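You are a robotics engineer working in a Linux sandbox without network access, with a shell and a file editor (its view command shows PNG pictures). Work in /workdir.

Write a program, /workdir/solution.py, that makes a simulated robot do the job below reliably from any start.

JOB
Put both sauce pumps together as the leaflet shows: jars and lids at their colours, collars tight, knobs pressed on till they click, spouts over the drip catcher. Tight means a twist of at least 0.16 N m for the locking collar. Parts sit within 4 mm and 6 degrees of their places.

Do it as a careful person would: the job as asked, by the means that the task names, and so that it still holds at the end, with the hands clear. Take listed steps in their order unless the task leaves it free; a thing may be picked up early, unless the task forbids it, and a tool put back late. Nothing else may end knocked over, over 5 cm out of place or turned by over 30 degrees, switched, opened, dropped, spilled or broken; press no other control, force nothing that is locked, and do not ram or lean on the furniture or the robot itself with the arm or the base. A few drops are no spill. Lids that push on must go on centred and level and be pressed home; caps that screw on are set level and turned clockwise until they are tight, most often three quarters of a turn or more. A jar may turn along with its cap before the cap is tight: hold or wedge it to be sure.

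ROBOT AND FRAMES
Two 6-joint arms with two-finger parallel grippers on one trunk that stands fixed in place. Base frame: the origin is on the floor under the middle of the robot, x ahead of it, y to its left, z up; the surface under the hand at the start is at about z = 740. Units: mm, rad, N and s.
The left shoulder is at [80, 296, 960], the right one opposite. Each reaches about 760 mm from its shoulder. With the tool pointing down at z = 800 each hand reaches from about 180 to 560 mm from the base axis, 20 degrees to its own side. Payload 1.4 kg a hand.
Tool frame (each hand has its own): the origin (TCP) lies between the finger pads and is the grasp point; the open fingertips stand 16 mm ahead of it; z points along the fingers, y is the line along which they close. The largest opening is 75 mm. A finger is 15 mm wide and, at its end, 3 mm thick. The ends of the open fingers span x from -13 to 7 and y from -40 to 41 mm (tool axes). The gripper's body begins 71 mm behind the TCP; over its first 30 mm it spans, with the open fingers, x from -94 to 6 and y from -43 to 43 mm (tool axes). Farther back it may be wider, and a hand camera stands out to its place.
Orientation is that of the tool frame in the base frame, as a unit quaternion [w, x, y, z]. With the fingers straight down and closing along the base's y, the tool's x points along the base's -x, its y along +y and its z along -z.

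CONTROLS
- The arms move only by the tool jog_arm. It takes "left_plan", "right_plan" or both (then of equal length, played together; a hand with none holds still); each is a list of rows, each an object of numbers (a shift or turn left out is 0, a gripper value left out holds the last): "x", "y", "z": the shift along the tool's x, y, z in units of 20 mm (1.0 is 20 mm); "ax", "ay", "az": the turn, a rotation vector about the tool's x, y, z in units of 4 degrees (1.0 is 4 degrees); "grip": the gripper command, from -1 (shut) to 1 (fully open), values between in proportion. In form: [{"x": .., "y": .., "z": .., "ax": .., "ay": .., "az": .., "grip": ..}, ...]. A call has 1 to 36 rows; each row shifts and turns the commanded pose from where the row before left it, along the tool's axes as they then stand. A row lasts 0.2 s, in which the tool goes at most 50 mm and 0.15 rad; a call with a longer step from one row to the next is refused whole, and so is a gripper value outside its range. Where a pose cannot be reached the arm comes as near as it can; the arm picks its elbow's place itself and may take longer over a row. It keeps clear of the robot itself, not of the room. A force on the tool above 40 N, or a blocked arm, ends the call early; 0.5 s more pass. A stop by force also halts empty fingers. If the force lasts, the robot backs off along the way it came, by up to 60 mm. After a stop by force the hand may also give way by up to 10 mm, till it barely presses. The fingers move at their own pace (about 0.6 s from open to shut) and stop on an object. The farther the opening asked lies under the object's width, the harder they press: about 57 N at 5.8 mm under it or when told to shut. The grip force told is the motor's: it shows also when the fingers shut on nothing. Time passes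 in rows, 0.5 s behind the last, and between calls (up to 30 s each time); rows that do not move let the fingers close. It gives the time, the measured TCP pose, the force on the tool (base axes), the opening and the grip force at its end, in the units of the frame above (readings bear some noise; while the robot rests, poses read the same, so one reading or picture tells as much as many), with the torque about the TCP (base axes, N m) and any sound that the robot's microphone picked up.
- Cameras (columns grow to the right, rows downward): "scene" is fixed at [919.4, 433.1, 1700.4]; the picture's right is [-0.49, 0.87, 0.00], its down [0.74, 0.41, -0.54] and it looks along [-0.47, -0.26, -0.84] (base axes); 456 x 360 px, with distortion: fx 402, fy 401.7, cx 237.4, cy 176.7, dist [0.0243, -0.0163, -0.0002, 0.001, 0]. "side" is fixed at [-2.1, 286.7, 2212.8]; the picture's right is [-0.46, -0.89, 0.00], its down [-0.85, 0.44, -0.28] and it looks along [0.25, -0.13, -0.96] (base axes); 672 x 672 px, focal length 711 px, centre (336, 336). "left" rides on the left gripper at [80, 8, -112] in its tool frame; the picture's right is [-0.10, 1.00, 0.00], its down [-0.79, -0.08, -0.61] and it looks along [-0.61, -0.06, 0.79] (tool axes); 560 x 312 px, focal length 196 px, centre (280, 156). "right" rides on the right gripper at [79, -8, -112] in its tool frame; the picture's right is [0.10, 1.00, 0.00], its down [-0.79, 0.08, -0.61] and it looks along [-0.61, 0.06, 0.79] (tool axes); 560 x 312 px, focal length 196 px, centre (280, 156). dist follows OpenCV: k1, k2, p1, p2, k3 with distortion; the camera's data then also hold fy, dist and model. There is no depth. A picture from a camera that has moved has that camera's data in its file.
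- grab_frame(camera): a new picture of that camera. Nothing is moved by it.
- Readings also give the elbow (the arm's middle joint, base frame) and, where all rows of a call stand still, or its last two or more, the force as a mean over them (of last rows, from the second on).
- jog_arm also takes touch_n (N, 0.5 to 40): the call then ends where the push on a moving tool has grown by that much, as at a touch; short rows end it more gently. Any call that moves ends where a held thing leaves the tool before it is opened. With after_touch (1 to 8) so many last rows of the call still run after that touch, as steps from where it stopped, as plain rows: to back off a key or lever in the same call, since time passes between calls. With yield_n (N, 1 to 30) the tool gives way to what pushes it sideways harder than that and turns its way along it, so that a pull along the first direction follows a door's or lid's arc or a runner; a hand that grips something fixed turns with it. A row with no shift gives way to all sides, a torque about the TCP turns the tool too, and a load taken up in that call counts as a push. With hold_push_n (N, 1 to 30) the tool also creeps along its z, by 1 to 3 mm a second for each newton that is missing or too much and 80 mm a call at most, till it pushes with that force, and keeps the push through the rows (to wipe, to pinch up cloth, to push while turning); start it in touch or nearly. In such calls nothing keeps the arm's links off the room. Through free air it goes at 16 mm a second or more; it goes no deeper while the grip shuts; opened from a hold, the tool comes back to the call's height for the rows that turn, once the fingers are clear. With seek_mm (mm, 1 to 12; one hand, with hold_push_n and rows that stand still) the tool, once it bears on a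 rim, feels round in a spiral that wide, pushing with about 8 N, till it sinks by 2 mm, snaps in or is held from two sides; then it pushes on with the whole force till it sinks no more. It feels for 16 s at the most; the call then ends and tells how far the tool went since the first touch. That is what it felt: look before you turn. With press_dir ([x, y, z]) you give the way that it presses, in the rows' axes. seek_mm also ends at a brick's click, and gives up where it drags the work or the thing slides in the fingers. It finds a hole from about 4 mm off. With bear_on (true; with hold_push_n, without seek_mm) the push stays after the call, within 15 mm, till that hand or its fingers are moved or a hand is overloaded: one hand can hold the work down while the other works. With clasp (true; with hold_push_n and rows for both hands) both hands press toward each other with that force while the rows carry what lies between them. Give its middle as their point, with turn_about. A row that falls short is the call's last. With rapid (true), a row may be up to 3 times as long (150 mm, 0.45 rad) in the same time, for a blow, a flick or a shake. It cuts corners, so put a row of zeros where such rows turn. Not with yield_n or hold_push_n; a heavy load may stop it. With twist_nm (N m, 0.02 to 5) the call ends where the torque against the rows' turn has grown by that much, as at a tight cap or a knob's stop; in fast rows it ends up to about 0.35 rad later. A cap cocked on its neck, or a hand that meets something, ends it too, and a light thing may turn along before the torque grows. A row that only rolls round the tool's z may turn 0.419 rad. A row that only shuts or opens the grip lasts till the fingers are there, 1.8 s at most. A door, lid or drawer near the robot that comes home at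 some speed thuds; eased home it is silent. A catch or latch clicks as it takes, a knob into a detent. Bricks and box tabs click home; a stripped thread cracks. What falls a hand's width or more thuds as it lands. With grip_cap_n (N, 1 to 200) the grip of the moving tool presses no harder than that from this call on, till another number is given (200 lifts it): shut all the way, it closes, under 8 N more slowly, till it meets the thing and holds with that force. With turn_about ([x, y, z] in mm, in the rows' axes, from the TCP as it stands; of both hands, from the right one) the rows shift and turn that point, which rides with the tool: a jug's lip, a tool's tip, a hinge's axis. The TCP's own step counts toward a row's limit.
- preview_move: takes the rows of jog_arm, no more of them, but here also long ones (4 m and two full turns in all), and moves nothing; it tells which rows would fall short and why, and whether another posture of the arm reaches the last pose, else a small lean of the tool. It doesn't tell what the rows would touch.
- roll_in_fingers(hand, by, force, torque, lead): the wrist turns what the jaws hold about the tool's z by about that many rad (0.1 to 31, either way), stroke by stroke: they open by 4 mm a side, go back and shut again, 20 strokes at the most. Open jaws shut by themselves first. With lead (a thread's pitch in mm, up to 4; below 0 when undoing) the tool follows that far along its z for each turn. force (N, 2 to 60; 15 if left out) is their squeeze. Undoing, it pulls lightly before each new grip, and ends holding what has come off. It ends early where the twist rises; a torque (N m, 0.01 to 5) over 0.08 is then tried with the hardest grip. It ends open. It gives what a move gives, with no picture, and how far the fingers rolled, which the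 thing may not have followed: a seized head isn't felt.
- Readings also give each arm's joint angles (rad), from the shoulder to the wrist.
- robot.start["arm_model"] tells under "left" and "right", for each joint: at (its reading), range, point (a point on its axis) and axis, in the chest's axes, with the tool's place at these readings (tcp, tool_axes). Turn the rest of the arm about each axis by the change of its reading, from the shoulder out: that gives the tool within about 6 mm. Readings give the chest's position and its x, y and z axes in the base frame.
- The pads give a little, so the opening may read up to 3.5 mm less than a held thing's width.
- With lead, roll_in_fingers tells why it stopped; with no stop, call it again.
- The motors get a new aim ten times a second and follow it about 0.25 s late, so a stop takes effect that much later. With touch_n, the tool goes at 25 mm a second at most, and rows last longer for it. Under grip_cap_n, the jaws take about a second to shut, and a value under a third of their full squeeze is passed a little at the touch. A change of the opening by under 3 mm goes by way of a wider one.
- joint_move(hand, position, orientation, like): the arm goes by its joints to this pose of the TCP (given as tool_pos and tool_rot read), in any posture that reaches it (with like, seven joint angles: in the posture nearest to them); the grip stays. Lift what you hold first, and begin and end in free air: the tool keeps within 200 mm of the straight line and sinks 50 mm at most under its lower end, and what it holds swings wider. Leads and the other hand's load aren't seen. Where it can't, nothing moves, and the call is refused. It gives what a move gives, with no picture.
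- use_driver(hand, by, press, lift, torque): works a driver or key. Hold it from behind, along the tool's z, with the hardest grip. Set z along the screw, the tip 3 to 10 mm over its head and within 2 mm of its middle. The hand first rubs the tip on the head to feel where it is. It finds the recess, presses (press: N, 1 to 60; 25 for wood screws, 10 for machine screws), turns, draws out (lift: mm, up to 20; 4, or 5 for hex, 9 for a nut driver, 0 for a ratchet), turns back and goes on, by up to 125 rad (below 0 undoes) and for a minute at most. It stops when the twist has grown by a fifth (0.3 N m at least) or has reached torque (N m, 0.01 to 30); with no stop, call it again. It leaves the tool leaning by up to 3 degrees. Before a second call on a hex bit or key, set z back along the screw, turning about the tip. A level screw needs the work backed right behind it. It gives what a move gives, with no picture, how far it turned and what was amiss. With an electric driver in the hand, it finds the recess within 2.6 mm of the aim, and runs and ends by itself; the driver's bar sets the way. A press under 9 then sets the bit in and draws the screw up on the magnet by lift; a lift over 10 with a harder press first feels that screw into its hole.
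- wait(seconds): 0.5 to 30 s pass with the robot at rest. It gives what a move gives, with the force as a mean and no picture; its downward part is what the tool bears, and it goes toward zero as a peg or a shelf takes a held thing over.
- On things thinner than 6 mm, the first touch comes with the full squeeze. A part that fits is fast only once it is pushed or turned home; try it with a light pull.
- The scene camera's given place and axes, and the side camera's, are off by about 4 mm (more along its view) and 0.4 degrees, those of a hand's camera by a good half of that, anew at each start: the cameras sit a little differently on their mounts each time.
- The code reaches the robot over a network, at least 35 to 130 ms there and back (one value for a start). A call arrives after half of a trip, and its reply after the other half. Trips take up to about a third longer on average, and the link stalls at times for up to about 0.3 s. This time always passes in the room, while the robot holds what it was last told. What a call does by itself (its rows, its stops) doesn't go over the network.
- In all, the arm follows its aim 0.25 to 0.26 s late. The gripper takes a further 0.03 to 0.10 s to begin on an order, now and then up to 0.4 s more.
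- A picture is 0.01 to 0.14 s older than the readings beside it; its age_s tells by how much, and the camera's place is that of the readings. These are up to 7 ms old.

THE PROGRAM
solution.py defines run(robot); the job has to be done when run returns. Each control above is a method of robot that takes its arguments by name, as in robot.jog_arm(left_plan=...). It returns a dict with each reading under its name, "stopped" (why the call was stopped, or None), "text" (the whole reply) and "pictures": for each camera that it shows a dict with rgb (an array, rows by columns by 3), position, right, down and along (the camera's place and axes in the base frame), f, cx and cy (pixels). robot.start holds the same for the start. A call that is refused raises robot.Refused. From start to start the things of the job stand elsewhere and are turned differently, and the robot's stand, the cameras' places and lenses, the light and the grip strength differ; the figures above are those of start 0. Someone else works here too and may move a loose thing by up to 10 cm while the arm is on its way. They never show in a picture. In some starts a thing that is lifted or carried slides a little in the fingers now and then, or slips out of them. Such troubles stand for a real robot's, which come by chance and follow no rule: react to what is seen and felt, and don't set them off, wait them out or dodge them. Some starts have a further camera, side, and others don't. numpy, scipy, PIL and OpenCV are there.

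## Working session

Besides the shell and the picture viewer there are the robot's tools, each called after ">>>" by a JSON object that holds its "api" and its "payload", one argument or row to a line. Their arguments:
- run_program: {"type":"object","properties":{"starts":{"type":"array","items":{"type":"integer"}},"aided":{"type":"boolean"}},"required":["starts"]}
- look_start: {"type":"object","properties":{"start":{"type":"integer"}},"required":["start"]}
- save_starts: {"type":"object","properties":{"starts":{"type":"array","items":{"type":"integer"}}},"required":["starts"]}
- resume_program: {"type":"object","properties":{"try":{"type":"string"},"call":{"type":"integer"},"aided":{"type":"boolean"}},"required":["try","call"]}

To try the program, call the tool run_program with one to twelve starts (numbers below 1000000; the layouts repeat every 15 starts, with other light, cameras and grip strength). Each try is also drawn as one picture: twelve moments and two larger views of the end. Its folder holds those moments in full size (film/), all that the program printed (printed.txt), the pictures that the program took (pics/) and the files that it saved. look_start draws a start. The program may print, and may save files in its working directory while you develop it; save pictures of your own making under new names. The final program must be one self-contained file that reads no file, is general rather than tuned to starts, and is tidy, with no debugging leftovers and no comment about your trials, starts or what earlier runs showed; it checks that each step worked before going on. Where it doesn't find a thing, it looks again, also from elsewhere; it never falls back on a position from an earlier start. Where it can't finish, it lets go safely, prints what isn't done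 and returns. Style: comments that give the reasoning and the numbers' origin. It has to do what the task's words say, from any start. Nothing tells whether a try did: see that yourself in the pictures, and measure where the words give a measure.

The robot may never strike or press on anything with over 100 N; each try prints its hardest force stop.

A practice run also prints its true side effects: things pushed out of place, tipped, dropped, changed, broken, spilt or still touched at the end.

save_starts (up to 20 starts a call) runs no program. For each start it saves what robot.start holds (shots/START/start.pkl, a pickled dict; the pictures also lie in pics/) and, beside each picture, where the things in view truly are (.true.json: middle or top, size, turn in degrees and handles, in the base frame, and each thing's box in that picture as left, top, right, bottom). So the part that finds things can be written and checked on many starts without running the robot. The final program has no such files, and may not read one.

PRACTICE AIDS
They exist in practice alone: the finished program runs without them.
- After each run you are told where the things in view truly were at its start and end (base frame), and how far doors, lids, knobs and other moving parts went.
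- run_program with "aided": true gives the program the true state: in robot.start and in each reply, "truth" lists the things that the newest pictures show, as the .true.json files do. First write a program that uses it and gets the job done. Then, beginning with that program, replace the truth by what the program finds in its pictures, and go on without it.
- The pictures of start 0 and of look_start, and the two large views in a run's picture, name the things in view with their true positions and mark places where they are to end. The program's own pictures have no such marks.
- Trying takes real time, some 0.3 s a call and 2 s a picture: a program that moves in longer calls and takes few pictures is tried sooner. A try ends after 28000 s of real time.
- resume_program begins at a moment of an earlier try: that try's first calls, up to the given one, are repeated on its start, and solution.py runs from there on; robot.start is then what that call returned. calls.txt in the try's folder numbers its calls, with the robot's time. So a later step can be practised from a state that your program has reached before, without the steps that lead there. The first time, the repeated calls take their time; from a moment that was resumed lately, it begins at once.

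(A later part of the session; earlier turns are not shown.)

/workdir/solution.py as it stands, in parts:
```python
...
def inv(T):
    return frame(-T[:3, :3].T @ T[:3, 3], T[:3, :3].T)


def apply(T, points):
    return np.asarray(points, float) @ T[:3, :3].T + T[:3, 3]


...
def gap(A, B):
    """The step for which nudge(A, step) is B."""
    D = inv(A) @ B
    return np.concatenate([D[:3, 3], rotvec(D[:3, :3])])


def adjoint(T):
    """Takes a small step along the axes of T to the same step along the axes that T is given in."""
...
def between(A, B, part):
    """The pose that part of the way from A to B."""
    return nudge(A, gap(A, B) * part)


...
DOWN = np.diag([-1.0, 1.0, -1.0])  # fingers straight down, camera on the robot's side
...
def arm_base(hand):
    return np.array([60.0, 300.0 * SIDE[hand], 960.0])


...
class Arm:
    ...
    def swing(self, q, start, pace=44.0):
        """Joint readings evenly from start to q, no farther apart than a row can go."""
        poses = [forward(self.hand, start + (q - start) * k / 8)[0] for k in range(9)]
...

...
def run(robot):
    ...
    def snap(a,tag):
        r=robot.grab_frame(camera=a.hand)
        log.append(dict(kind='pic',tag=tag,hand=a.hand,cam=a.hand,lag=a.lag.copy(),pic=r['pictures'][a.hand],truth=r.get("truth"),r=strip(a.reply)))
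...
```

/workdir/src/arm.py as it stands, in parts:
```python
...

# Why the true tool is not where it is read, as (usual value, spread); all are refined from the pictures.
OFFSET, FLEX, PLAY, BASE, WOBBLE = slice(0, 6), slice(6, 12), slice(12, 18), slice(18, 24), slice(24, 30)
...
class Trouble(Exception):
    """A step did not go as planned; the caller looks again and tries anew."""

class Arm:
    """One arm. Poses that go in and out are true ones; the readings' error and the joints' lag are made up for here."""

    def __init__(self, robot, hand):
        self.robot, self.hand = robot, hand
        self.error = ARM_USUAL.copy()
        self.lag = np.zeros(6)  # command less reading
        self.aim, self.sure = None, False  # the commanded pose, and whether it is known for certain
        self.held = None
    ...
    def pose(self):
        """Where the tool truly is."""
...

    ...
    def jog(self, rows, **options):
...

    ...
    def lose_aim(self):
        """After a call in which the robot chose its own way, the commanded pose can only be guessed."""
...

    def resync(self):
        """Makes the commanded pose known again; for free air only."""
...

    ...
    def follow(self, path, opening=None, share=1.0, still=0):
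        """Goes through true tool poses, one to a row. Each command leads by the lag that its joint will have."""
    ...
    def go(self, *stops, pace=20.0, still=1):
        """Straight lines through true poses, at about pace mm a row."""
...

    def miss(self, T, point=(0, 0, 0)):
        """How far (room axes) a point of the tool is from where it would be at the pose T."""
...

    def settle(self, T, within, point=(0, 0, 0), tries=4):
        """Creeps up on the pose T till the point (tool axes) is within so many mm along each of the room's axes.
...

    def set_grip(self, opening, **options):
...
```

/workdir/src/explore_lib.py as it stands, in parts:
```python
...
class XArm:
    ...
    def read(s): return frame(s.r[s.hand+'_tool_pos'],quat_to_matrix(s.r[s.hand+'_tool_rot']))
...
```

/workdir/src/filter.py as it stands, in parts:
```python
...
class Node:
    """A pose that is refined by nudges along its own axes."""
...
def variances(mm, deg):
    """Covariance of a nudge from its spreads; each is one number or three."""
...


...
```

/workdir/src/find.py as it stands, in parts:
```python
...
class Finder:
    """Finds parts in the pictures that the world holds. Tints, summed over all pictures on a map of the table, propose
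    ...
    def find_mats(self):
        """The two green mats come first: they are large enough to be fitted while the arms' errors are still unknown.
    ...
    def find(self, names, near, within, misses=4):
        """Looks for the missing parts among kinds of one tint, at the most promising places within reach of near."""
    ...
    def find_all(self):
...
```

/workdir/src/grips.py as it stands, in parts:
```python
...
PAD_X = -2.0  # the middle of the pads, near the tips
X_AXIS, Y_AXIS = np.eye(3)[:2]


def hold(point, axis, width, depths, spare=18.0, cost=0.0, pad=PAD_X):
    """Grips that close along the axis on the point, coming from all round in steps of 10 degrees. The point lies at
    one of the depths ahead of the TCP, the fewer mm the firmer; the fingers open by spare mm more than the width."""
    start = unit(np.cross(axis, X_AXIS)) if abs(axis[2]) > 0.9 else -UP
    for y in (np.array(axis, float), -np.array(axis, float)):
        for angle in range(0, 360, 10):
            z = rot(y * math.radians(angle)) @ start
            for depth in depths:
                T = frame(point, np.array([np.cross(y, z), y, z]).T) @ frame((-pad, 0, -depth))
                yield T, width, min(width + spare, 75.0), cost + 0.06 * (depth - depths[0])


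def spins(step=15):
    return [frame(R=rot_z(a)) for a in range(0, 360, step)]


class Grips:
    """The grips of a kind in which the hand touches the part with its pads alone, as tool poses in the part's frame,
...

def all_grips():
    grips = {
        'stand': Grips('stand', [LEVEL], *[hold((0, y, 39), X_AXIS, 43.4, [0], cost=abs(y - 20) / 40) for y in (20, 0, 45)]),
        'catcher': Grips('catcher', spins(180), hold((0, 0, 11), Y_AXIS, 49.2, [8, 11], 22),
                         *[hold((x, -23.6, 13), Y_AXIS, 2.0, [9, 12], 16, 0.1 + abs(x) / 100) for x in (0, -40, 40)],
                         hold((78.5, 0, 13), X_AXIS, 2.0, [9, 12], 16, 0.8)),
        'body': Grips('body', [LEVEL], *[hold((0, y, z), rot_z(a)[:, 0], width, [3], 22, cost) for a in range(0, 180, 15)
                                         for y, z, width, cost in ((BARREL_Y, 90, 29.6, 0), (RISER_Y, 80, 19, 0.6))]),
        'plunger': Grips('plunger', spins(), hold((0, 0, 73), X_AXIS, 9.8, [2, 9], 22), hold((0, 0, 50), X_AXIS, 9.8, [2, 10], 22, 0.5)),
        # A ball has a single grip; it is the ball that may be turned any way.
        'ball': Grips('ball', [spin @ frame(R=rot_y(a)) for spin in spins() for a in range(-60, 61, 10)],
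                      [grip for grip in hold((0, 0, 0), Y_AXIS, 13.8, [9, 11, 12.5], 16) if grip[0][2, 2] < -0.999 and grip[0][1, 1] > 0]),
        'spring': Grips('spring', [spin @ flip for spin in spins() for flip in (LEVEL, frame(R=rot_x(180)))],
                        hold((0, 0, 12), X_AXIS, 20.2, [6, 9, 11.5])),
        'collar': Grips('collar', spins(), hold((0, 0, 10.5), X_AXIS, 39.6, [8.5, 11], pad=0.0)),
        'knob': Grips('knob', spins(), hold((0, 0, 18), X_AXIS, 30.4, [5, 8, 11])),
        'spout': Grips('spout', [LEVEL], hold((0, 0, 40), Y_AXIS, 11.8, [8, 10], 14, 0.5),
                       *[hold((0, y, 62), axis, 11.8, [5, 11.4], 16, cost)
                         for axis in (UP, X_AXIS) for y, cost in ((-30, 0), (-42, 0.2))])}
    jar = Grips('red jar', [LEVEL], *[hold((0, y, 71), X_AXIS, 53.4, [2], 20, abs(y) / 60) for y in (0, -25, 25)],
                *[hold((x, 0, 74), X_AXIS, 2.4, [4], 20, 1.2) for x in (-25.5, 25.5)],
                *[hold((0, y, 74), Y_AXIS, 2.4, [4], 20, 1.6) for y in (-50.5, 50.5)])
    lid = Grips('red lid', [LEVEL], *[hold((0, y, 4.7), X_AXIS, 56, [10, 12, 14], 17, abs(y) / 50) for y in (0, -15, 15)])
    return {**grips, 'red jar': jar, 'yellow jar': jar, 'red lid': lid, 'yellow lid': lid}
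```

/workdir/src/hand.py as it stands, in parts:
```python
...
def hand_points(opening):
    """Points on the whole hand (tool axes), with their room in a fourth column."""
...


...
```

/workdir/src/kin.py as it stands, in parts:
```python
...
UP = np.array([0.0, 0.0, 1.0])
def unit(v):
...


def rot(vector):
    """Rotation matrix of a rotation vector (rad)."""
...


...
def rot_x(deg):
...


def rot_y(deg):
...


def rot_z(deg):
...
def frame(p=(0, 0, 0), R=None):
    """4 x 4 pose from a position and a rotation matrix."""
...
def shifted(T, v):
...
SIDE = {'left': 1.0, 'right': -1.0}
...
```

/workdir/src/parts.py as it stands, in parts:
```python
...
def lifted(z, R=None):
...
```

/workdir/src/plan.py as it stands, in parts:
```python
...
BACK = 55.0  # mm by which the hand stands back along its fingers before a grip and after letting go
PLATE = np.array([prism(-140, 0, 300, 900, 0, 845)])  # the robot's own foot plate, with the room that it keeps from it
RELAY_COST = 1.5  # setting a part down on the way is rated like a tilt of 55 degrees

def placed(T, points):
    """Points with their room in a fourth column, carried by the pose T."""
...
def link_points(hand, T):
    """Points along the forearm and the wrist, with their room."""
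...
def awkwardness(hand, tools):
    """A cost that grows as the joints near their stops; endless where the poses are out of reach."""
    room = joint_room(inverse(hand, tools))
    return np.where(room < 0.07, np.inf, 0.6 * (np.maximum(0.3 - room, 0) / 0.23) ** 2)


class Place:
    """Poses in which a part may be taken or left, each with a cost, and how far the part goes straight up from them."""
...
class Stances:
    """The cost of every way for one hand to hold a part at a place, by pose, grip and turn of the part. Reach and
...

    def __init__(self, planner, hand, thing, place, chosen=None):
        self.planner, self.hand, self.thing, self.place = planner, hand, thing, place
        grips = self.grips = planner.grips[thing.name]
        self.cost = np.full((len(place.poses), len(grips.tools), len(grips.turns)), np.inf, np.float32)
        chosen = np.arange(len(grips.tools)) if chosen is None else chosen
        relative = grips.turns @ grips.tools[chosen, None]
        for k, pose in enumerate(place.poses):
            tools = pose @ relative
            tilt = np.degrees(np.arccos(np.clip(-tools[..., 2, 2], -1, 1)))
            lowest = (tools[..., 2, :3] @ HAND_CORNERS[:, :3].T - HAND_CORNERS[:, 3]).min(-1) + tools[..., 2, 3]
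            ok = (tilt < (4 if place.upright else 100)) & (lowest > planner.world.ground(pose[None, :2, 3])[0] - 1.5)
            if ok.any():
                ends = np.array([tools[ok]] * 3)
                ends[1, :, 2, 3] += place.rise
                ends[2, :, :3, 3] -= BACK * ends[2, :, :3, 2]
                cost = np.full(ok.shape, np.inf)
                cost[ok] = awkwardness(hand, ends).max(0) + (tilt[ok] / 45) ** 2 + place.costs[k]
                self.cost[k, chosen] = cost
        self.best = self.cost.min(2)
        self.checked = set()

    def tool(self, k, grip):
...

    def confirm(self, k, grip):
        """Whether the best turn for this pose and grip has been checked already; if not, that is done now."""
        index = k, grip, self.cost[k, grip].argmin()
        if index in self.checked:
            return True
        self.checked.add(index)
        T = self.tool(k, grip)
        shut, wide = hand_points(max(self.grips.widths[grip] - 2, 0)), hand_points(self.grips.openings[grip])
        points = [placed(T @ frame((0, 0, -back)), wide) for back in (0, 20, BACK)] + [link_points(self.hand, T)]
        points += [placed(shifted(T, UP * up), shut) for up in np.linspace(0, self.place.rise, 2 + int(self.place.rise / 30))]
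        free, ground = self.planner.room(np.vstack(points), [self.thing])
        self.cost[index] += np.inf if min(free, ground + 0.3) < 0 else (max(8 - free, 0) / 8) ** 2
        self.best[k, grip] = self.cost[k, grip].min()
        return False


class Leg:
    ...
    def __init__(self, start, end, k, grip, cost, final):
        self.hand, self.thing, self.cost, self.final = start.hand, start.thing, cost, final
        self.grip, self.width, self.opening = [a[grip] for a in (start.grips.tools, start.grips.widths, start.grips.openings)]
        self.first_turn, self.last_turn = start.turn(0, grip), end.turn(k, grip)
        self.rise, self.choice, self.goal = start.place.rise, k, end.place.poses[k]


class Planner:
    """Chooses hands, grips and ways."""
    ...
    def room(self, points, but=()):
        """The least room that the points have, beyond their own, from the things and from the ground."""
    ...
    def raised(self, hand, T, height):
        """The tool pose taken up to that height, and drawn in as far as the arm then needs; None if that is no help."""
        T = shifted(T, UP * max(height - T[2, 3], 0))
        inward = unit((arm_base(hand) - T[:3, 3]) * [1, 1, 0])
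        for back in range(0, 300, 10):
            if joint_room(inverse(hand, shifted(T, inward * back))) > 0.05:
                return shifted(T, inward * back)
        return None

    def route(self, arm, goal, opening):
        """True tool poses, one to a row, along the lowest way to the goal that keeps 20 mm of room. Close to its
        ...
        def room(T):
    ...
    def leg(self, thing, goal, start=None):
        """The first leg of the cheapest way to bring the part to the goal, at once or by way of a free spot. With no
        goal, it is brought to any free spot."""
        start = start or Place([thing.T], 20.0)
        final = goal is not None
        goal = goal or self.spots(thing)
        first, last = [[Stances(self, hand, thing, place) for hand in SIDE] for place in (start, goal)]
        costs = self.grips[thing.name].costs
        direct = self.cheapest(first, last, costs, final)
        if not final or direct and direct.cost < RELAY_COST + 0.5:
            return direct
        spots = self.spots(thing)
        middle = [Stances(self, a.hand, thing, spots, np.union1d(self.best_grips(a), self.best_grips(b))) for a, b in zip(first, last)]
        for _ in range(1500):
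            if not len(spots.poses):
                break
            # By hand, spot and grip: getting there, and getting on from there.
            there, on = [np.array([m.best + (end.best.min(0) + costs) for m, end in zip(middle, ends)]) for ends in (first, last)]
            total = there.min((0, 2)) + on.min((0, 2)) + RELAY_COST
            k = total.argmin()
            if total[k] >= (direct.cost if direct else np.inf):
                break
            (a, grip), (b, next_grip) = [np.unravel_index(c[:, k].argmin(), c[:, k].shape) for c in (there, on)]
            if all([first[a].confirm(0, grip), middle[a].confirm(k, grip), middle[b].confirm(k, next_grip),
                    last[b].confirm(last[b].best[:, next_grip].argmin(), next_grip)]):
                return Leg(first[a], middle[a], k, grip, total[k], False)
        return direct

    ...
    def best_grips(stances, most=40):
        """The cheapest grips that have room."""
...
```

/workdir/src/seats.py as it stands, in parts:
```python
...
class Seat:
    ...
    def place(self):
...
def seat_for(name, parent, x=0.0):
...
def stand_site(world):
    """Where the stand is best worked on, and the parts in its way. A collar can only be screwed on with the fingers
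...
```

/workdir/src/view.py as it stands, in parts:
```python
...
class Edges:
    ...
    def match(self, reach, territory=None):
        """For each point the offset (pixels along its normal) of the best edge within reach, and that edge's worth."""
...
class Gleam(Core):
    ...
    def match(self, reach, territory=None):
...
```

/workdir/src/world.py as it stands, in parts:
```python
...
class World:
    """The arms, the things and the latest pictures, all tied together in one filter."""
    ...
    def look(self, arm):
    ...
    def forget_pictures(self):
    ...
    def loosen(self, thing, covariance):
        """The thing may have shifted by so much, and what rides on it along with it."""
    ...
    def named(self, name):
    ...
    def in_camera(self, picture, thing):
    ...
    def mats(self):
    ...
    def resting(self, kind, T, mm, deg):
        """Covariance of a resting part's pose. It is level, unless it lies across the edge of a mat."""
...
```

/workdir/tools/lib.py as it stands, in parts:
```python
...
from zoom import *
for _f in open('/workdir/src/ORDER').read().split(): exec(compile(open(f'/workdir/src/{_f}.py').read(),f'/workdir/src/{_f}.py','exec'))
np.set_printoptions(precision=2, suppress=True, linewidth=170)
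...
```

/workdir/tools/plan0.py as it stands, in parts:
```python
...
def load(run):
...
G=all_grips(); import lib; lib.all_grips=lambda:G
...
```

```bash
cd /workdir; python3 - <<'E'
s=open('src/plan.py').read()
a=s.index("        T = self.tool(k, grip)\n"); b=s.index("        self.best[k, grip] = self.cost[k, grip].min()\n        return False")
s=s[:a]+'''        T, width = self.tool(k, grip), self.grips.widths[grip]
        shut = hand_points(max(width - 2, 0))
        carrying = [placed(shifted(T, UP * up), shut) for up in np.linspace(0, self.place.rise, 2 + int(self.place.rise / 30))]
        cost = self.crowding(carrying + [link_points(self.hand, T)])
        if np.isfinite(cost):
            # A part is taken with the fingers well open, or else as narrow as they are for letting go.
            choices = [(self.grips.openings[grip], 0.0), (width + LOOSE + 1, 0.7)] if self.taking else [(width + LOOSE, 0.0)]
            options = [(max(cost, self.crowding([placed(T @ frame((0, 0, -back)), hand_points(opening)) for back in (0, 20, BACK)])) + extra,
                        opening) for opening, extra in choices]
            cost, self.checked[index] = min(options)
        self.cost[index] += cost
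'''+s[b:]
s=s.replace("        self.checked.add(index)\n","        self.checked[index] = None\n")
s=s.replace("        self.checked = set()\n","        self.checked = {}  # with the opening that has room\n")
s=s.replace('''    def confirm(self, k, grip):''','''    def opening(self, k, grip):
        return self.checked[k, grip, self.cost[k, grip].argmin()]

    def crowding(self, clouds):
        """A cost for too little room. The fingertips may just touch the ground."""
        free, ground = self.planner.room(np.vstack(clouds), [self.thing])
        return np.inf if min(free, ground + 1.5) < 0 else (max(8 - free, 0) / 8) ** 2 + 0.2 * max(-ground, 0)

    def confirm(self, k, grip):''')
s=s.replace("def __init__(self, planner, hand, thing, place, chosen=None):\n        self.planner, self.hand, self.thing, self.place = planner, hand, thing, place",
"def __init__(self, planner, hand, thing, place, taking, chosen=None):\n        self.planner, self.hand, self.thing, self.place, self.taking = planner, hand, thing, place, taking")
s=s.replace("[[Stances(self, hand, thing, place) for hand in SIDE] for place in (start, goal)]","[[Stances(self, hand, thing, place, place is start) for hand in SIDE] for place in (start, goal)]")
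s=s.replace("Stances(self, a.hand, thing, spots, np.union1d","Stances(self, a.hand, thing, spots, True, np.union1d")
s=s.replace("self.grip, self.width, self.opening = [a[grip] for a in (start.grips.tools, start.grips.widths, start.grips.openings)]","self.grip, self.width, self.opening = start.grips.tools[grip], start.grips.widths[grip], start.opening(0, grip)")
s=s.replace("RELAY_COST = 1.5","LOOSE = 8.0  # mm by which the fingers open to let go\nRELAY_COST = 1.5")
s=s.replace("[0] - 1.5)","[0] - 2)")
open('src/plan.py','w').write(s)
s=open('src/grips.py').read()
s=s.replace("width, [3], 22, cost)","width, [4], 22, cost)").replace("((BARREL_Y, 90, 29.6, 0), (RISER_Y, 80, 19, 0.6))","((BARREL_Y, 98, 29.6, 0), (BARREL_Y, 85, 29.6, 0.2), (RISER_Y, 80, 19, 0.6))")
s=s.replace("for axis in (UP, X_AXIS) for","for axis in (rot_y(5) @ UP, rot_y(-5) @ UP, X_AXIS) for").replace("[5, 11.4], 16","[5, 11], 16")
s=s.replace("start = unit(np.cross(axis, X_AXIS)) if abs(axis[2]) > 0.9 else -UP","start = unit(np.cross(axis, Y_AXIS)) if abs(axis[2]) > 0.9 else -UP")
s=s.replace("def spins(step=15)","def spins(step=20)")
open('src/grips.py','w').write(s)
E
cd tools; export OMP_NUM_THREADS=1; (python3 plan0.py "[0,1,2,3,4,5]" > /tmp/a.txt 2>&1 &  python3 plan0.py "[6,7,8,9,10,11,12]" > /tmp/b.txt 2>&1; wait); cat /tmp/a.txt /tmp/b.txt | grep -o "^0.*stand\|body:.*lid:\|spout:.*\|[a-z]*:NONE" | tr '\n' ' ' | sed 's/ 00/\n00/g'
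```

```text
006_start0 stand body:L10/10  body:L42/50c2.6  lid:L0/0  lid: spout:NONE spout:NONE 19
007_start1 stand body:L46/50c2.8  body:L45/60w19c5.2 L10/10  lid:L0/0  lid: spout:NONE spout:NONE 16
007_start2 stand body:L30/30  body:L40/40  lid:L0/0  lid: spout:NONE spout:NONE 11
007_start3 stand body:L22/30c2.5 L0/0  body:L60/60c5.3 L10/10  lid:L0/0  lid: spout:NONE spout:NONE 15
007_start4 stand body:L30/30  body:L60/60c4.2  lid:L10/10  lid: collar:NONE spout:NONE 8
007_start5 stand body:L32/40w19c2.7  body:L52/60c3.7  lid:L0/0  lid: spout:NONE spout:R14/85c5.0y15  12
007_start7 stand body:L10/10  body:L30/30  lid:L0/0  lid: spring:NONE spout:NONE spout:NONE 15
007_start8 stand body:L25/30  body:L30/30  lid:L0/0  lid: spout:NONE spout:NONE 7
007_start9 stand body:L10/10  body:L50/50c4.2 L10/10  lid:L0/0  lid: ball:NONE spout:NONE spout:NONE 14
007_start11 stand body:L30/30  body:L40/40  lid:L0/0  lid: spout:NONE spout:NONE 10
007_start12 stand body:L30/30  body:L60/60c5.8 L10/10  lid:L0/0  lid: spout:NONE spout:NONE 12
007_start13 stand knob:NONE
007_start14 stand body:L10/10  body:L10/10  lid:L0/0  lid: spout:NONE spout:NONE 16 
```

```bash
cd /workdir/tools; cat > /tmp/t.py <<'E'
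import sys;sys.path.insert(0,'/workdir/tools')
sys.argv=['','[]']
from plan0 import *
W=load(SURVEYS[0]); P=Planner(W)
g=G['spout']; print([(T[:3,3].round().tolist(),T[:3,1].round(2).tolist(),T[:3,2].round(2).tolist()) for T in g.tools if abs(T[0,2])>.99 ][:20])
for t in W.named('spout'):
    print(t.T)
    for h in SIDE:
        S=Stances(P,h,t,Place([t.T],20),True); print(h,np.isfinite(S.best).sum(), len(P.best_grips(S)), np.sort(S.best[0]+g.costs)[:5])
st=W.named('stand')[0]; st.T=stand_site(W)[0]
for x in(-POCKET_X,POCKET_X):
    b=Node(st.T@frame((x,POCKET_Y,13)))
    for h in SIDE:
        S=Stances(P,h,t,seat_for('spout',b).place(),False); print(h,np.isfinite(S.best).sum(), [(g.tools[j][:3,2].round(2).tolist(),round(float(S.best[:,j].min()),1)) for j in P.best_grips(S)][-12:])
E
OMP_NUM_THREADS=1 python3 /tmp/t.py
```

```text
[([5.0, -32.0, 62.0], [0.09, 0.0, 1.0], [-1.0, 0.0, 0.09]), ([11.0, -32.0, 61.0], [0.09, 0.0, 1.0], [-1.0, 0.0, 0.09]), ([-5.0, -28.0, 62.0], [0.09, 0.0, 1.0], [1.0, -0.0, -0.09]), ([-11.0, -28.0, 63.0], [0.09, 0.0, 1.0], [1.0, -0.0, -0.09]), ([5.0, -28.0, 62.0], [-0.09, 0.0, -1.0], [-1.0, 0.0, 0.09]), ([11.0, -28.0, 61.0], [-0.09, 0.0, -1.0], [-1.0, 0.0, 0.09]), ([-5.0, -32.0, 62.0], [-0.09, 0.0, -1.0], [1.0, 0.0, -0.09]), ([-11.0, -32.0, 63.0], [-0.09, 0.0, -1.0], [1.0, 0.0, -0.09]), ([5.0, -44.0, 62.0], [0.09, 0.0, 1.0], [-1.0, 0.0, 0.09]), ([11.0, -44.0, 61.0], [0.09, 0.0, 1.0], [-1.0, 0.0, 0.09]), ([-11.0, -40.0, 63.0], [0.09, 0.0, 1.0], [1.0, -0.0, -0.09]), ([11.0, -40.0, 61.0], [-0.09, 0.0, -1.0], [-1.0, 0.0, 0.09]), ([-5.0, -44.0, 62.0], [-0.09, 0.0, -1.0], [1.0, 0.0, -0.09]), ([-11.0, -44.0, 63.0], [-0.09, 0.0, -1.0], [1.0, 0.0, -0.09]), ([5.0, -32.0, 62.0], [-0.09, 0.0, 1.0], [-1.0, 0.0, -0.09]), ([11.0, -32.0, 63.0], [-0.09, 0.0,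 1.0], [-1.0, 0.0, -0.09]), ([-5.0, -28.0, 62.0], [-0.09, 0.0, 1.0], [1.0, -0.0, 0.09]), ([-11.0, -28.0, 61.0], [-0.09, 0.0, 1.0], [1.0, -0.0, 0.09]), ([5.0, -28.0, 62.0], [0.09, 0.0, -1.0], [-1.0, 0.0, -0.09]), ([11.0, -28.0, 63.0], [0.09, 0.0, -1.0], [-1.0, 0.0, -0.09])]
[[  -0.06    0.97    0.23  606.6 ]
 [   0.07    0.24   -0.97 -224.22]
 [  -1.     -0.04   -0.08  748.53]
 [   0.      0.      0.      1.  ]]
left 0 0 [inf inf inf inf inf]
right 0 0 [inf inf inf inf inf]
[[  -0.02   -0.97   -0.25  441.79]
 [  -0.04   -0.25    0.97 -196.37]
 [  -1.      0.03   -0.04  756.59]
 [   0.      0.      0.      1.  ]]
left 0 0 [inf inf inf inf inf]
right 2 0 [inf inf inf inf inf]
left 35 [([0.98, 0.17, -0.09], 5.2), ([0.98, -0.17, -0.09], 4.7), ([-1.0, 0.0, -0.09], 4.9), ([-0.64, -0.77, -0.06], 5.4), ([-0.98, -0.17, -0.09], 5.1), ([-0.94, 0.34, -0.08], 4.9), ([-1.0, 0.0, -0.09], 4.9), ([0.98, 0.17, -0.09], 5.2), ([1.0, -0.0, -0.09], 5.2), ([-0.76, 0.64, -0.07], 5.4), ([1.0, -0.0, -0.09], 5.2), ([-0.76, 0.64, -0.07], 5.2)]
right 480 [([-0.64, -0.77, -0.06], 4.3), ([-0.76, 0.64, -0.07], 4.4), ([-0.76, -0.64, -0.07], 4.2), ([-0.94, 0.34, -0.08], 4.2), ([-1.0, 0.0, -0.09], 4.1), ([-0.98, 0.17, -0.09], 3.9), ([-0.86, 0.5, -0.08], 4.3), ([-0.86, -0.5, -0.08], 4.1), ([-0.64, 0.77, -0.06], 4.5), ([-0.64, -0.77, -0.06], 4.3), ([-0.94, 0.34, -0.08], 4.2), ([-0.76, 0.64, -0.07], 4.4)]
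left 32 [([-0.98, -0.17, -0.09], 5.0), ([1.0, -0.0, -0.09], 4.8), ([0.98, -0.17, -0.09], 5.0), ([1.0, -0.0, -0.09], 4.8), ([-0.86, 0.5, -0.08], 5.2), ([-0.98, -0.17, -0.09], 5.1), ([-0.86, 0.5, -0.08], 5.2), ([0.98, -0.17, -0.09], 5.0), ([0.94, 0.34, -0.08], 5.2), ([-0.98, -0.17, -0.09], 5.1), ([-0.86, 0.5, -0.08], 5.1), ([-0.94, -0.34, -0.08], 5.2)]
right 193 [([-0.76, 0.64, -0.07], 4.5), ([-0.98, 0.17, -0.09], 4.1), ([-0.86, -0.5, -0.08], 4.3), ([-0.64, -0.77, -0.06], 4.5), ([0.94, 0.34, -0.08], 4.7), ([-0.94, -0.34, -0.08], 4.7), ([1.0, 0.0, -0.09], 4.8), ([-0.76, 0.64, -0.07], 4.4), ([-0.98, 0.17, -0.09], 4.8), ([-0.86, 0.5, -0.08], 4.6), ([-1.0, 0.0, -0.09], 4.4), ([-0.86, 0.5, -0.08], 4.5)]
```

```bash
cd /workdir; python3 - <<'E'
s=open('src/grips.py').read()
a=s.index("PAD_X = "); b=s.index("def spins")
s=s[:a]+'''X_AXIS, Y_AXIS = np.eye(3)[:2]
PITCHES = np.arange(-22, 22) * 90 / 11  # these steps take in 33 degrees, the most that the hand can lean at table level
# Where on the pads a part may lie, as x, z and a cost: low parts can only be had by the tips, or by one corner.
DEEP, MIDWAY = [(-3, 2, 0)], [(-3, 5, 0), (-2, 9, 0.15), (-8, 9, 0.25)]
BY_TIPS = [(-2, 9, 0), (-2, 11, 0.15), (-8, 9.5, 0.2), (2, 11, 0.25), (-8, 11, 0.4)]


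def hold(point, axis, width, pads, spare=18.0, cost=0.0):
    """Grips that close along the axis on the point, coming from all round; they open by spare mm over the width."""
    start = unit(np.cross(axis, Y_AXIS)) if abs(axis[2]) > 0.9 else -UP
    for y in (np.array(axis, float), -np.array(axis, float)):
        for angle in PITCHES:
            z = rot(y * math.radians(angle)) @ start
            for x, depth, extra in pads:
                T = frame(point, np.array([np.cross(y, z), y, z]).T) @ frame((-x, 0, -depth))
                yield T, width, min(width + spare, 75.0), cost + extra


'''+s[b:]
a=s.index("def all_grips")
s=s[:a]+'''def all_grips():
    grips = {
        'stand': Grips('stand', [LEVEL], *[hold((0, y, 39), X_AXIS, 43.4, DEEP, cost=abs(y - 20) / 40) for y in (20, 0, 45)]),
        # In its tray the catcher is too close to the stand's wall for a finger, so it is pinched by its own wall.
        'catcher': Grips('catcher', spins(180), hold((0, 0, 11), Y_AXIS, 49.2, BY_TIPS[:3], 22),
                         *[hold((x, -23.6, 12), Y_AXIS, 2.0, BY_TIPS[:3], 16, 0.1 + abs(x) / 100) for x in (0, -40, 40)],
                         hold((78.5, 0, 12), X_AXIS, 2.0, BY_TIPS[:3], 16, 0.8)),
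        'body': Grips('body', [LEVEL], *[hold((0, y, z), rot_z(a)[:, 0], width, MIDWAY[:1], 22, cost) for a in range(0, 180, 15)
                                         for y, z, width, cost in ((BARREL_Y, 97, 29.6, 0), (RISER_Y, 82, 19, 0.6))]),
        'plunger': Grips('plunger', spins(), hold((0, 0, 74), X_AXIS, 9.8, MIDWAY[:1], 22), hold((0, 0, 50), X_AXIS, 9.8, BY_TIPS[:1], 22, 0.5)),
        # A ball has one way of being held; it is the ball that may be turned any way.
        'ball': Grips('ball', [spin @ frame(R=rot_y(a)) for spin in spins(10) for a in PITCHES[17:30]],
                      [grip for grip in hold((0, 0, 0), Y_AXIS, 13.8, BY_TIPS, 16) if grip[0][2, 2] < -0.999 and grip[0][1, 1] > 0]),
        'spring': Grips('spring', [spin @ flip for spin in spins() for flip in (LEVEL, frame(R=rot_x(180)))],
                        [grip for grip in hold((0, 0, 12), X_AXIS, 20.2, MIDWAY) if grip[0][2, 2] < 0.01 and grip[0][0, 1] > 0]),
        # A collar is screwed on by a roll about the tool's own axis.
        'collar': Grips('collar', spins(), hold((0, 0, 10.5), X_AXIS, 39.6, [(0, 8.5, 0), (-8, 9, 0.2)])),
        'knob': Grips('knob', spins(), hold((0, 0, 18), X_AXIS, 30.4, MIDWAY)),
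        # A lying spout leans by 5 degrees on its flange.
        'spout': Grips('spout', [LEVEL], hold((0, 0, 40), Y_AXIS, 11.8, BY_TIPS, 14, 0.5), hold((0, 0, 11), Y_AXIS, 10.8, BY_TIPS[:3], 16, 0.3),
                       *[hold((0, y, 62), axis, 11.8, pads, 16, cost) for y, cost in ((-30, 0), (-42, 0.2))
                         for axis, pads in ((rot_y(5) @ UP, BY_TIPS[1:]), (rot_y(-5) @ UP, BY_TIPS[1:]), (X_AXIS, MIDWAY[:1]))])}
    jar = Grips('red jar', [LEVEL], *[hold((0, y, 71), X_AXIS, 53.4, DEEP, 20, abs(y) / 60) for y in (0, -25, 25)],
                *[hold((x, 0, 76), X_AXIS, 2.4, MIDWAY[:1], 20, 2.0) for x in (-25.5, 25.5)],
                *[hold((0, y, 76), Y_AXIS, 2.4, MIDWAY[:1], 20, 2.4) for y in (-50.5, 50.5)])
    lid = Grips('red lid', [LEVEL], *[hold((0, y, 4.7), X_AXIS, 56, BY_TIPS[1:] + [(-2, 12.5, 0.3)], 17, abs(y) / 50) for y in (0, -15, 15)])
    return {**grips, 'red jar': jar, 'yellow jar': jar, 'red lid': lid, 'yellow lid': lid}
'''
open('src/grips.py','w').write(s)
s=open('src/plan.py').read()
s=s.replace("np.where(room < 0.07, np.inf, 0.6 * (np.maximum(0.3 - room, 0) / 0.23) ** 2)","np.where(room < 0.03, np.inf, 14 * np.maximum(0.3 - room, 0) ** 2)")
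s=s.replace("> 0.05:\n                return shifted","> 0.025:\n                return shifted")
open('src/plan.py','w').write(s)
E
cd tools; export OMP_NUM_THREADS=1; (python3 plan0.py "[0,1,2,3,4,5]" > /tmp/a.txt 2>&1 &  python3 plan0.py "[6,7,8,9,10,11,12]" > /tmp/b.txt 2>&1; wait); cat /tmp/a.txt /tmp/b.txt | grep -o "^0.*stand\|spout:.*\|[a-z]*:NONE\|Error.*" | tr '\n' ' ' | sed 's/ 00/\n00/g'; head -4 /tmp/a.txt
```

```text
006_start0 stand catcher:NONE spring:NONE spout:R3/5c5.4[5s] L46/49c3.4y0[5s]  spout:NONE 48
007_start1 stand catcher:NONE spout:R15/20c5.9[3s] L46/49c3.4y0[3s]  spout:R46/49c4.5y75[3s]  27
007_start2 stand catcher:NONE spring:NONE spout:NONE spout:NONE 37
007_start3 stand catcher:NONE spout:R1/3c5.4[3s] L46/49c3.4y0[3s]  spout:NONE 31
007_start4 stand catcher:NONE collar:NONE spout:R25/28c8.8[5s] L46/49c4.5y75[5s]  20
007_start5 stand catcher:NONE spout:R4/5c5.2[3s] L46/49c3.4y0  spout:R19/86c4.8y30[3s]  21
007_start7 stand catcher:NONE spring:NONE spring:NONE spout:R8/13c5.7[4s] L46/49c3.4y0[4s]  spout:R47/49c4.9y-90[3s]  28
007_start8 stand catcher:NONE spout:R11/5c6.4[4s] L46/49c3.4y0[5s]  spout:R5/3c7.0[4s] R46/49c4.6y75[5s]  28
007_start9 stand catcher:NONE spout:R3/3c5.4[3s] L46/49c3.4y0[3s]  spout:R6/8c6.6[6s] R46/49c4.0y15[4s]  29
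007_start11 stand catcher:NONE spout:R10/5c6.7[3s] L46/49c3.6y0[4s]  spout:R20/20c7.1[3s] L46/49c4.0y-30  24
007_start12 stand catcher:NONE spout:R2/0c5.6[4s] L46/49c3.5y0[3s]  spout:R30/30c7.8[4s] R46/49c4.5y90  29
007_start13 stand catcher:NONE knob:NONE
007_start14 stand catcher:NONE spring:NONE spout:L47/49c4.6y0[3s]  spout:R31/30c8.9[4s] R46/49c4.3y75[4s]  26 006_start0 stand [484. 164.] -> [344. 134.] ['ball', 'spring'] 0.7
    ball:R0/0  spring:L10/10[4s]  catcher:NONE jar:L0/0 L0/0  jar:L8/8 L0/0  body:L8/8  body:L41/49c2.5  lid:L0/0  lid:L8/8  ball:L33/0  ball:R0/24  spring:NONE spring:R41/41[4s]  plunger:L41/41  plunger:R33/33  collar:L16/0  collar:R0/0 L0/0  knob:L41/41  knob:R24/24  spout:R3/5c5.4[5s] L46/49c3.4y0[5s]  spout:NONE 48
007_start1 stand [561. 171.] -> [391. 151.] ['spring', 'ball'] 0.3
    spring:L0/0  ball:L0/8  catcher:NONE jar:L17/16  jar:L24/25c2.5 L0/0  body:L46/49c2.9  body:L43/57w19c5.3 L8/8  lid:L0/0  lid:L17/16  ball:L16/0  ball:L8/0  spring:L0/0  spring:L33/33  plunger:R49/49  plunger:R41/41  collar:R5/8 L0/0  collar:R1/0 L0/0  knob:R0/0 L8/8  knob:R33/33  spout:R15/20c5.9[3s] L46/49c3.4y0[3s]  spout:R46/49c4.5y75[3s]  27
```

```bash
cd /workdir; python3 - <<'E'
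s=open('src/grips.py').read()
s=s.replace("hold((x, -23.6, 12), Y_AXIS","hold((x, -23.6, 15), Y_AXIS").replace("hold((78.5, 0, 12), X_AXIS","hold((78.5, 0, 15), X_AXIS")
s=s.replace("hold((0, 0, 12), X_AXIS, 20.2, MIDWAY) if grip[0][2, 2] < 0.01 and grip[0][0, 1] > 0]","hold((0, 0, 12), Y_AXIS, 20.2, MIDWAY) if grip[0][2, 2] < 0.01 and grip[0][1, 1] > 0]")
s=s.replace("hold((0, 0, 74), X_AXIS, 9.8, MIDWAY[:1], 22), hold((0, 0, 50), X_AXIS","hold((0, 0, 74), Y_AXIS, 9.8, MIDWAY[:1], 22), hold((0, 0, 50), Y_AXIS")
open('src/grips.py','w').write(s)
E
cat > src/skills.py <<'E'


# ---------------------------------------------------------------- what a hand does

def tool_at(hand, bearing, radius, height, tilt, roll=0):
    """A tool pose by its bearing (outward) and distance from the arm's axis, its tilt away from it, and its roll."""
    R = rot_z(bearing * SIDE[hand])
    return frame(arm_base(hand) * [1, 1, 0] + R @ [radius, 0, height], R @ rot_y(-tilt) @ rot_z(roll * SIDE[hand]) @ DOWN)


PARKED = (20, 270, 980, 0)
# Views that between them show all of the table that the arms reach, from above anything that stands on it.
SURVEY = {'left': [(-30, 300, 960, -10, 0), (-25, 400, 960, 10, 10), (10, 430, 960, 15, -10), (35, 420, 960, 10, 10),
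                   (45, 300, 960, -12, -15), (5, 290, 960, -12, 0), (-45, 380, 950, 0, -50), PARKED],
          'right': [(-35, 300, 950, -12, 0), (-45, 400, 950, 0, 20), (-25, 420, 950, 10, 0), (0, 420, 950, 10, -10),
                    (10, 290, 950, -12, 0), (-10, 360, 930, 0, 60), (-55, 400, 950, 8, -30), PARKED]}


class Worker:
    """Picks parts up, carries them and puts them in place, looking before each step and checking after it."""

    def __init__(self, robot):
        self.world = World(robot)
        self.planner = Planner(self.world)
        self.out = None  # the arm that is not parked

    def travel(self, arm, T, opening=None):
        if self.out not in (None, arm):
            self.park()
        self.out = arm
        if not arm.sure:
            arm.resync()
        path = self.planner.route(arm, T, opening or 0)
        if path:
            arm.follow(path, opening, still=1)

    def park(self):
        if self.out:
            self.travel(self.out, tool_at(self.out.hand, *PARKED))
            self.out = None

    def survey(self):
        world = self.world
        world.forget_pictures()
        for arm in world.arms.values():
            arm.resync()
            arm.follow(swing(arm.hand, arm.pose(), tool_at(arm.hand, *PARKED)))
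        for hand, arm in world.arms.items():
            for view in SURVEY[hand]:
                arm.follow(swing(hand, arm.pose(), tool_at(hand, *view)), opening=0)
                world.look(arm)
        finder = Finder(world)
        finder.find_mats()
        finder.find_all()
        world.forget_pictures()

    def see(self, arm, *things):
        """Takes a picture and fits the things in it, along with the nearest mat, which tells how the hand leans."""
        world = self.world
        picture = world.look(arm)
        mat = min(world.mats(), key=lambda m: np.linalg.norm(m.T[:3, 3] - arm.pose()[:3, 3]))
        fits = world.study(picture, [mat, *things])
        world.forget_pictures()
        return fits

    def locate(self, arm, thing):
        """Makes sure that a loose thing still lies where it is thought to."""
        if not self.see(arm, thing)[thing].good:
            raise Lost(thing)

    def reach_for(self, leg):
        """Brings the open fingers round the part."""
        world, thing = self.world, leg.thing
        arm, planned, hold_ = world.arms[leg.hand], thing.T, leg.first_turn @ leg.grip
        self.travel(arm, thing.T @ hold_ @ lifted(-BACK), leg.opening)
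        world.loosen(thing, world.resting(thing.kind, thing.T, 2.5, 2.5))
        self.locate(arm, thing)
        change = gap(planned @ hold_, thing.T @ hold_)
        if np.linalg.norm(change[:3]) > 7 or np.linalg.norm(change[3:]) > 0.12:
            raise Trouble(f'the {thing.name} lies otherwise than planned for')
        arm.go(thing.T @ hold_ @ lifted(-35), thing.T @ hold_, pace=12)
        note('at', arm.miss(thing.T @ hold_))
        self.see(arm, thing)
        note('seen', arm.miss(thing.T @ hold_))
        arm.settle(thing.T @ hold_, np.array([1.5, 1.5, 1.2]))
        note('settled', arm.miss(thing.T @ hold_))
        return arm

    def pick(self, leg):
        world, thing = self.world, leg.thing
        arm = self.reach_for(leg)
        arm.set_grip(0)
        note('width', arm.width, leg.width)
        if not leg.width - 5 < arm.width < leg.width + 3:
            arm.set_grip(leg.opening)
            arm.go(arm.pose() @ lifted(-BACK))
            raise Trouble(f'the fingers missed the {thing.name}')
        # The pads have drawn the part to their middle.
        held = inv(arm.pose()) @ thing.T @ leg.first_turn
        held = shifted(held, -Y_AXIS * (held @ leg.grip)[1, 3])
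        world.put(thing, held, variances(0, 0), arm)
        self.allow_slide(thing, 1.2, 2.0)
        arm.go(shifted(arm.pose(), UP * leg.rise), pace=10)
        self.check_held(arm)
        note('in hand', gap(leg.grip, inv(thing.T)))
        return arm

    def allow_slide(self, thing, mm, deg):
        """A held part may have slid along the pads and turned between them."""
        A = adjoint(inv(thing.T))
        self.world.loosen(thing, A @ variances([mm, 0.3 * mm, mm], [0.5 * deg, deg, 0.5 * deg]) @ A.T)

    def check_held(self, arm, *things):
        thing = arm.held
        fits = self.see(arm, thing, *things)
        if not fits[thing].good:
            self.allow_slide(thing, 5, 12)
            fits = self.see(arm, thing, *things)
            if not fits[thing].good:
                raise Lost(thing)
        return fits

    def let_go(self, arm):
        arm.set_grip(min(arm.width + 3 + LOOSE, 75))
        arm.go(arm.pose() @ lifted(-BACK), pace=14)

    def set_down(self, arm, leg):
        world, thing, goal = self.world, leg.thing, leg.goal @ leg.last_turn
        self.travel(arm, shifted(goal, UP * 20) @ inv(thing.T))
        self.allow_slide(thing, 0.5, 1.0)
        self.check_held(arm)
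        tool = goal @ inv(thing.T)
        arm.go(shifted(tool, UP * 6), pace=8)
        arm.go(shifted(tool, -UP * 1.5), pace=3, still=2)
        note('down', arm.miss(tool))
        rest = shifted(leg.goal, (arm.pose() @ thing.T - goal)[:3, 3] * [1, 1, 0])
        world.put(thing, rest, world.resting(thing.kind, rest, 2, 2))
        self.let_go(arm)
        self.locate(arm, thing)

    def insert(self, arm, leg, seat):
        world, thing = self.world, leg.thing
        local = seat.locals[leg.choice]
        around = [t for t in (seat.parent, seat.parent.parent, seat.parent.parent and seat.parent.parent.parent) if t]
        foot = np.array([0, 0, thing.shape.low[2]])

        def tool(height):
            return shifted(seat.parent.T @ local @ leg.last_turn, UP * height) @ inv(thing.T)

        self.travel(arm, tool(seat.entry + 15))
        self.allow_slide(thing, 0.5, 1.0)
        world.loosen(world.named('stand')[0], variances([1, 1, 0.05], [0.02, 0.02, 0.4]))
        self.check_held(arm, *around)
        point = apply(thing.T @ inv(leg.last_turn), foot)
        arm.go(tool(seat.entry + 4), pace=6)
        note('over', arm.miss(tool(seat.entry + 4), point))
        self.check_held(arm, *around)
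        note('seen', arm.miss(tool(seat.entry + 4), point))
        arm.settle(tool(seat.entry + 3), np.array([0.6, 0.6, 3]) * max(1, seat.play / 1.2), point)
        note('settled', arm.miss(tool(seat.entry + 3), point))
        first = max(seat.entry - 10, -3)
        arm.go(tool(first), pace=3)
        note('entered', arm.miss(tool(first), point), arm.force)
        if arm.miss(tool(first), point)[2] > 6:
            self.seek(arm)
            note('sought', arm.miss(tool(first), point), arm.force)
        arm.go(tool(-3), pace=8, still=2)
        note('down', arm.miss(tool(0), point), arm.force)
        self.allow_slide(thing, 1.0, 1.0)
        self.check_held(arm, *around)
        note('seen', arm.miss(tool(0), point))
        world.tie(thing, seat.parent, lifted(-seat.drop) @ local, variances([seat.play, seat.play, 2.0], 1.5))
        self.let_go(arm)
        fit = self.see(arm, thing, *around)[thing]
        note('sits', fit.score, gap(seat.parent.T @ local, thing.T))

    def seek(self, arm, force=8, wide=4):
        down = -arm.read[2, :3]
        arm.jog([{'x': 0.0}] * 3, hold_push_n=force, seek_mm=wide, press_dir=[float(v) for v in down])
        note(arm.reply['text'][:300])
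        arm.lose_aim()

    def bring(self, thing, seat):
        """Puts the part in its seat, or with no seat out of the stand's way."""
        for _ in range(8):
            leg = self.planner.leg(thing, seat and seat.place())
            if leg is None:
                raise Trouble(f'no way was found to move the {thing.name}')
            note('LEG', thing.name, leg.hand, leg.final, round(leg.cost, 1), leg.width)
            try:
                arm = self.pick(leg)
                if leg.final:
                    return self.insert(arm, leg, seat)
                self.set_down(arm, leg)
                if not seat:
                    return
            except Lost:
                raise
            except Trouble as trouble:
                note(trouble)

    def draw_stand(self, goal):
        world, stand = self.world, self.world.named('stand')[0]
        for _ in range(4):
            leg = self.planner.leg(stand, Place([goal], 0.0), Place([stand.T], 0.0))
            try:
                arm = self.reach_for(leg)
            except Trouble as trouble:
                note(trouble)
                continue
            arm.set_grip(0)
            held, way = inv(arm.pose()) @ stand.T, goal[:3, 3] - stand.T[:3, 3]
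            tool = shifted(arm.pose(), way)
            arm.go(shifted(arm.pose(), UP * 8), shifted(tool, UP * 8 + 8 * unit(way)), pace=10)
            note('drawn', arm.miss(tool), arm.force)
            arm.go(shifted(arm.pose(), -UP * 1))
            T = arm.pose() @ held
            T = frame((*T[:2, 3], TABLE), rot_z(math.degrees(math.atan2(T[1, 0], T[0, 0]))))
            world.put(stand, T, world.resting(stand.kind, T, 3, 2))
            self.let_go(arm)
            self.locate(arm, stand)
            note('stand', gap(goal, stand.T))
            return
E
cat > src/job.py <<'E'


# ---------------------------------------------------------------- the job

class Job(Worker):
    def __init__(self, robot):
        super().__init__(robot)
        self.surveyed = self.sited = False

    def loose(self, name):
        return min((t for t in self.world.named(name) if not t.parent), key=lambda t: t.T[0, 3])

    def site_stand(self):
        stand = self.world.named('stand')[0]
        goal, in_way = stand_site(self.world)
        self.planner.kept_free = [between(stand.T, goal, k / 3) for k in range(4)]
        for thing in in_way:
            self.bring(thing, None)
            mark(self)
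        self.planner.kept_free = []
        if (goal != stand.T).any():
            self.draw_stand(goal)

    def steps(self):
        stand = self.world.named('stand')[0]

        def on(parent, name):
            return next((t for t in self.world.things if t.parent is parent and t.name == name), None)

        pumps = [('red', -POCKET_X), ('yellow', POCKET_X)]
        yield 'catcher', stand, 0
        for colour, x in pumps:
            yield colour + ' jar', stand, x
        for colour, _ in pumps:
            yield 'body', on(stand, colour + ' jar'), 0
        bodies = [on(on(stand, colour + ' jar'), 'body') for colour, _ in pumps]
        for (colour, _), body in zip(pumps, bodies):
            yield colour + ' lid', body, 0
        for name in ('ball', 'spring', 'plunger', 'collar', 'knob', 'spout'):
            for body in bodies:
                yield name, on(body, 'plunger') if name == 'knob' else body, 0

    def do(self):
        if not self.surveyed:
            self.survey()
            self.surveyed = True
            mark(self)
        if not self.sited:
            self.site_stand()
            self.sited = True
            mark(self)
        for name, parent, x in self.steps():
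            if not any(t.parent is parent for t in self.world.named(name)):
                self.bring(self.loose(name), seat_for(name, parent, x))
                mark(self)


def run(robot):
    Job(robot).do()
E
python3 - <<'E'
s=open('/workdir/src/arm.py').read()
s=s.replace('''class Arm:''','''class Lost(Trouble):
    """A thing is not where it was thought to be."""

    def __init__(self, thing):
        super().__init__(f'the {thing.name} was lost from sight')
        self.thing = thing


class Arm:''')
open('/workdir/src/arm.py','w').write(s)
s=open('/workdir/src/find.py').read()
import re
s=re.sub(r"if DEBUG: print\(","trace(",s)
open('/workdir/src/find.py','w').write(s)
s=open('/workdir/tools/lib.py').read()
s=s.replace("for _f in open","DEBUG=False\ndef trace(*a):\n    if DEBUG: print(*a)\ndef note(*a): pass\ndef mark(*a): pass\nfor _f in open")
open('/workdir/tools/lib.py','w').write(s)
E
cat > src/dev.py <<'E'


# ---------------------------------------------------------------- development only
import os, sys, pickle, time, glob, json, traceback, io
np.set_printoptions(precision=1, suppress=True, linewidth=200)
cv2.setNumThreads(1)
CONF = json.load(open('/workdir/dev.json'))
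LOG = open('log.txt', 'w', buffering=1)
START = int(os.getcwd().split('start')[-1].split('_')[0]) if 'start' in os.getcwd() else -1
class Proxy:
    def __init__(s, robot, n=0): s.r, s.n, s.start, s.Refused, s.t, s.truth = robot, n, robot.start, robot.Refused, robot.start.get('time_s', 0), None
    def __getattr__(s, name):
        f = getattr(s.r, name)
        def call(**k):
            r = f(**k); s.n += 1; s.t = r.get('time_s', s.t)
            if r.get('truth'): s.truth = r['truth']
            extra = {a: b for a, b in r.items() if not a.startswith(('left_', 'right_', 'chest')) and a not in ('text', 'pictures', 'truth', 'time_s') and b and name != 'grab_frame'}
            if extra: note('   <<', name, extra)
            return r
        return call
def fmt(v):
    if isinstance(v, np.ndarray) and v.shape == (6,): return f'{v[:3]}{np.degrees(v[3:])}'
    return f'{v:.2f}' if isinstance(v, float) else str(v)
def note(*a): print(f'{PX.n:4d} {PX.t:4.0f}', *map(fmt, a), file=LOG)
def trace(*a): pass
class Save(pickle.Pickler):
    def persistent_id(s, o):
        if isinstance(o, type) and globals().get(o.__name__) is o: return ('class', o.__name__)
        if isinstance(o, Kind): return ('kind', o.name)
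        if isinstance(o, Shape): return ('shape', next(k.name for k in KINDS.values() if k.shape is o))
        if isinstance(o, Proxy): return ('robot', 0)
        if isinstance(o, dict) and 'red jar' in o and isinstance(o['red jar'], Grips): return ('grips', 0)
        if isinstance(o, dict) and 'text' in o: return ('reply', 0)
class Load(pickle.Unpickler):
    def persistent_load(s, p):
        k, n = p
        return globals()[n] if k == 'class' else KINDS[n] if k == 'kind' else KINDS[n].shape if k == 'shape' else PX if k == 'robot' else all_grips() if k == 'grips' else {}
class Stop(Exception): pass
def mark(job):
    Save(open(f'state_{PX.n}.pkl', 'wb')).dump(job)
    placed_ = [t.name for t in job.world.things if t.parent]
    note('MARK', len(placed_), 'cpu', round(time.process_time()))
    if job.sited and len(placed_) >= CONF.get('stop', 99): raise Stop
SHOTS = []
_study = World.study
def study(self, picture, things=None):
    fits = _study(self, picture, things)
    if len(self.pictures) == 1:
        note('   fit', ' '.join(f"{t.name}:{f.score:.2f}/{f.count:.0f}" + (f"/s{f.surprise:.1f}" if f.count else '') + ('' if f.good else '!') for t, f in fits.items()))
        os.makedirs('looks', exist_ok=True)
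        uv = [(np.vstack([e.uv for e, _ in f.seen]).astype(np.float16), f.found.astype(np.float16)) for f in fits.values() if f.count]
        pickle.dump(dict(uv=uv, T=picture.T, hand=picture.arm.hand, width=picture.arm.width, mount=picture.arm.mount.T, truth=PX.truth,
                         things=[(t.name, self.in_camera(picture, t), bool(t.holder), t in fits) for t in self.things]), open(f'looks/{PX.n}.pkl', 'wb'))
    return fits
World.study = study
def run(robot):
    global PX
    resume = CONF.get('resume') if robot.start.get('time_s', 0) > 0 else None
    PX = Proxy(robot, resume[1] if resume else 0)
    try:
        if resume:
            job = Load(open(f'/workdir/runs/{resume[0]}/state_{resume[1]}.pkl', 'rb')).load()
        else: job = Job(PX)
        if CONF.get('script'): exec(open(CONF['script']).read(), globals(), dict(job=job))
        else: job.do()
    except Stop: pass
    except Exception as e:
        note(traceback.format_exc()[-1500:]); print(repr(e))
    import resource
    note('END cpu', round(time.process_time()), 'MB', resource.getrusage(resource.RUSAGE_SELF).ru_maxrss // 1024)
E
echo "kin filter shape view hand arm parts grips world find plan seats skills job" > src/ORDER
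cat > build.py <<'E'
#!/usr/bin/env python3
"""build.py final | build.py key=value ... (dev build; values are json)"""
import sys,json,re
src=''.join(open(f'/workdir/src/{f}.py').read() for f in open('/workdir/src/ORDER').read().split())
if sys.argv[1:]==['final']:
    src=''.join(l for l in src.splitlines(True) if not re.match(r'\s*(note|mark|trace)\(',l))
else:
    src="import os\nos.environ['OMP_NUM_THREADS']=os.environ['OPENBLAS_NUM_THREADS']='1'\n"+src+open('/workdir/src/dev.py').read()
    json.dump({k:json.loads(v) for k,v in (a.split('=',1) for a in sys.argv[1:])},open('/workdir/dev.json','w'))
compile(src,'solution.py','exec'); open('/workdir/solution.py','w').write(src); print(len(src.splitlines()),'lines')
E
chmod +x build.py; ./build.py stop=7
```

```text
2145 lines
```

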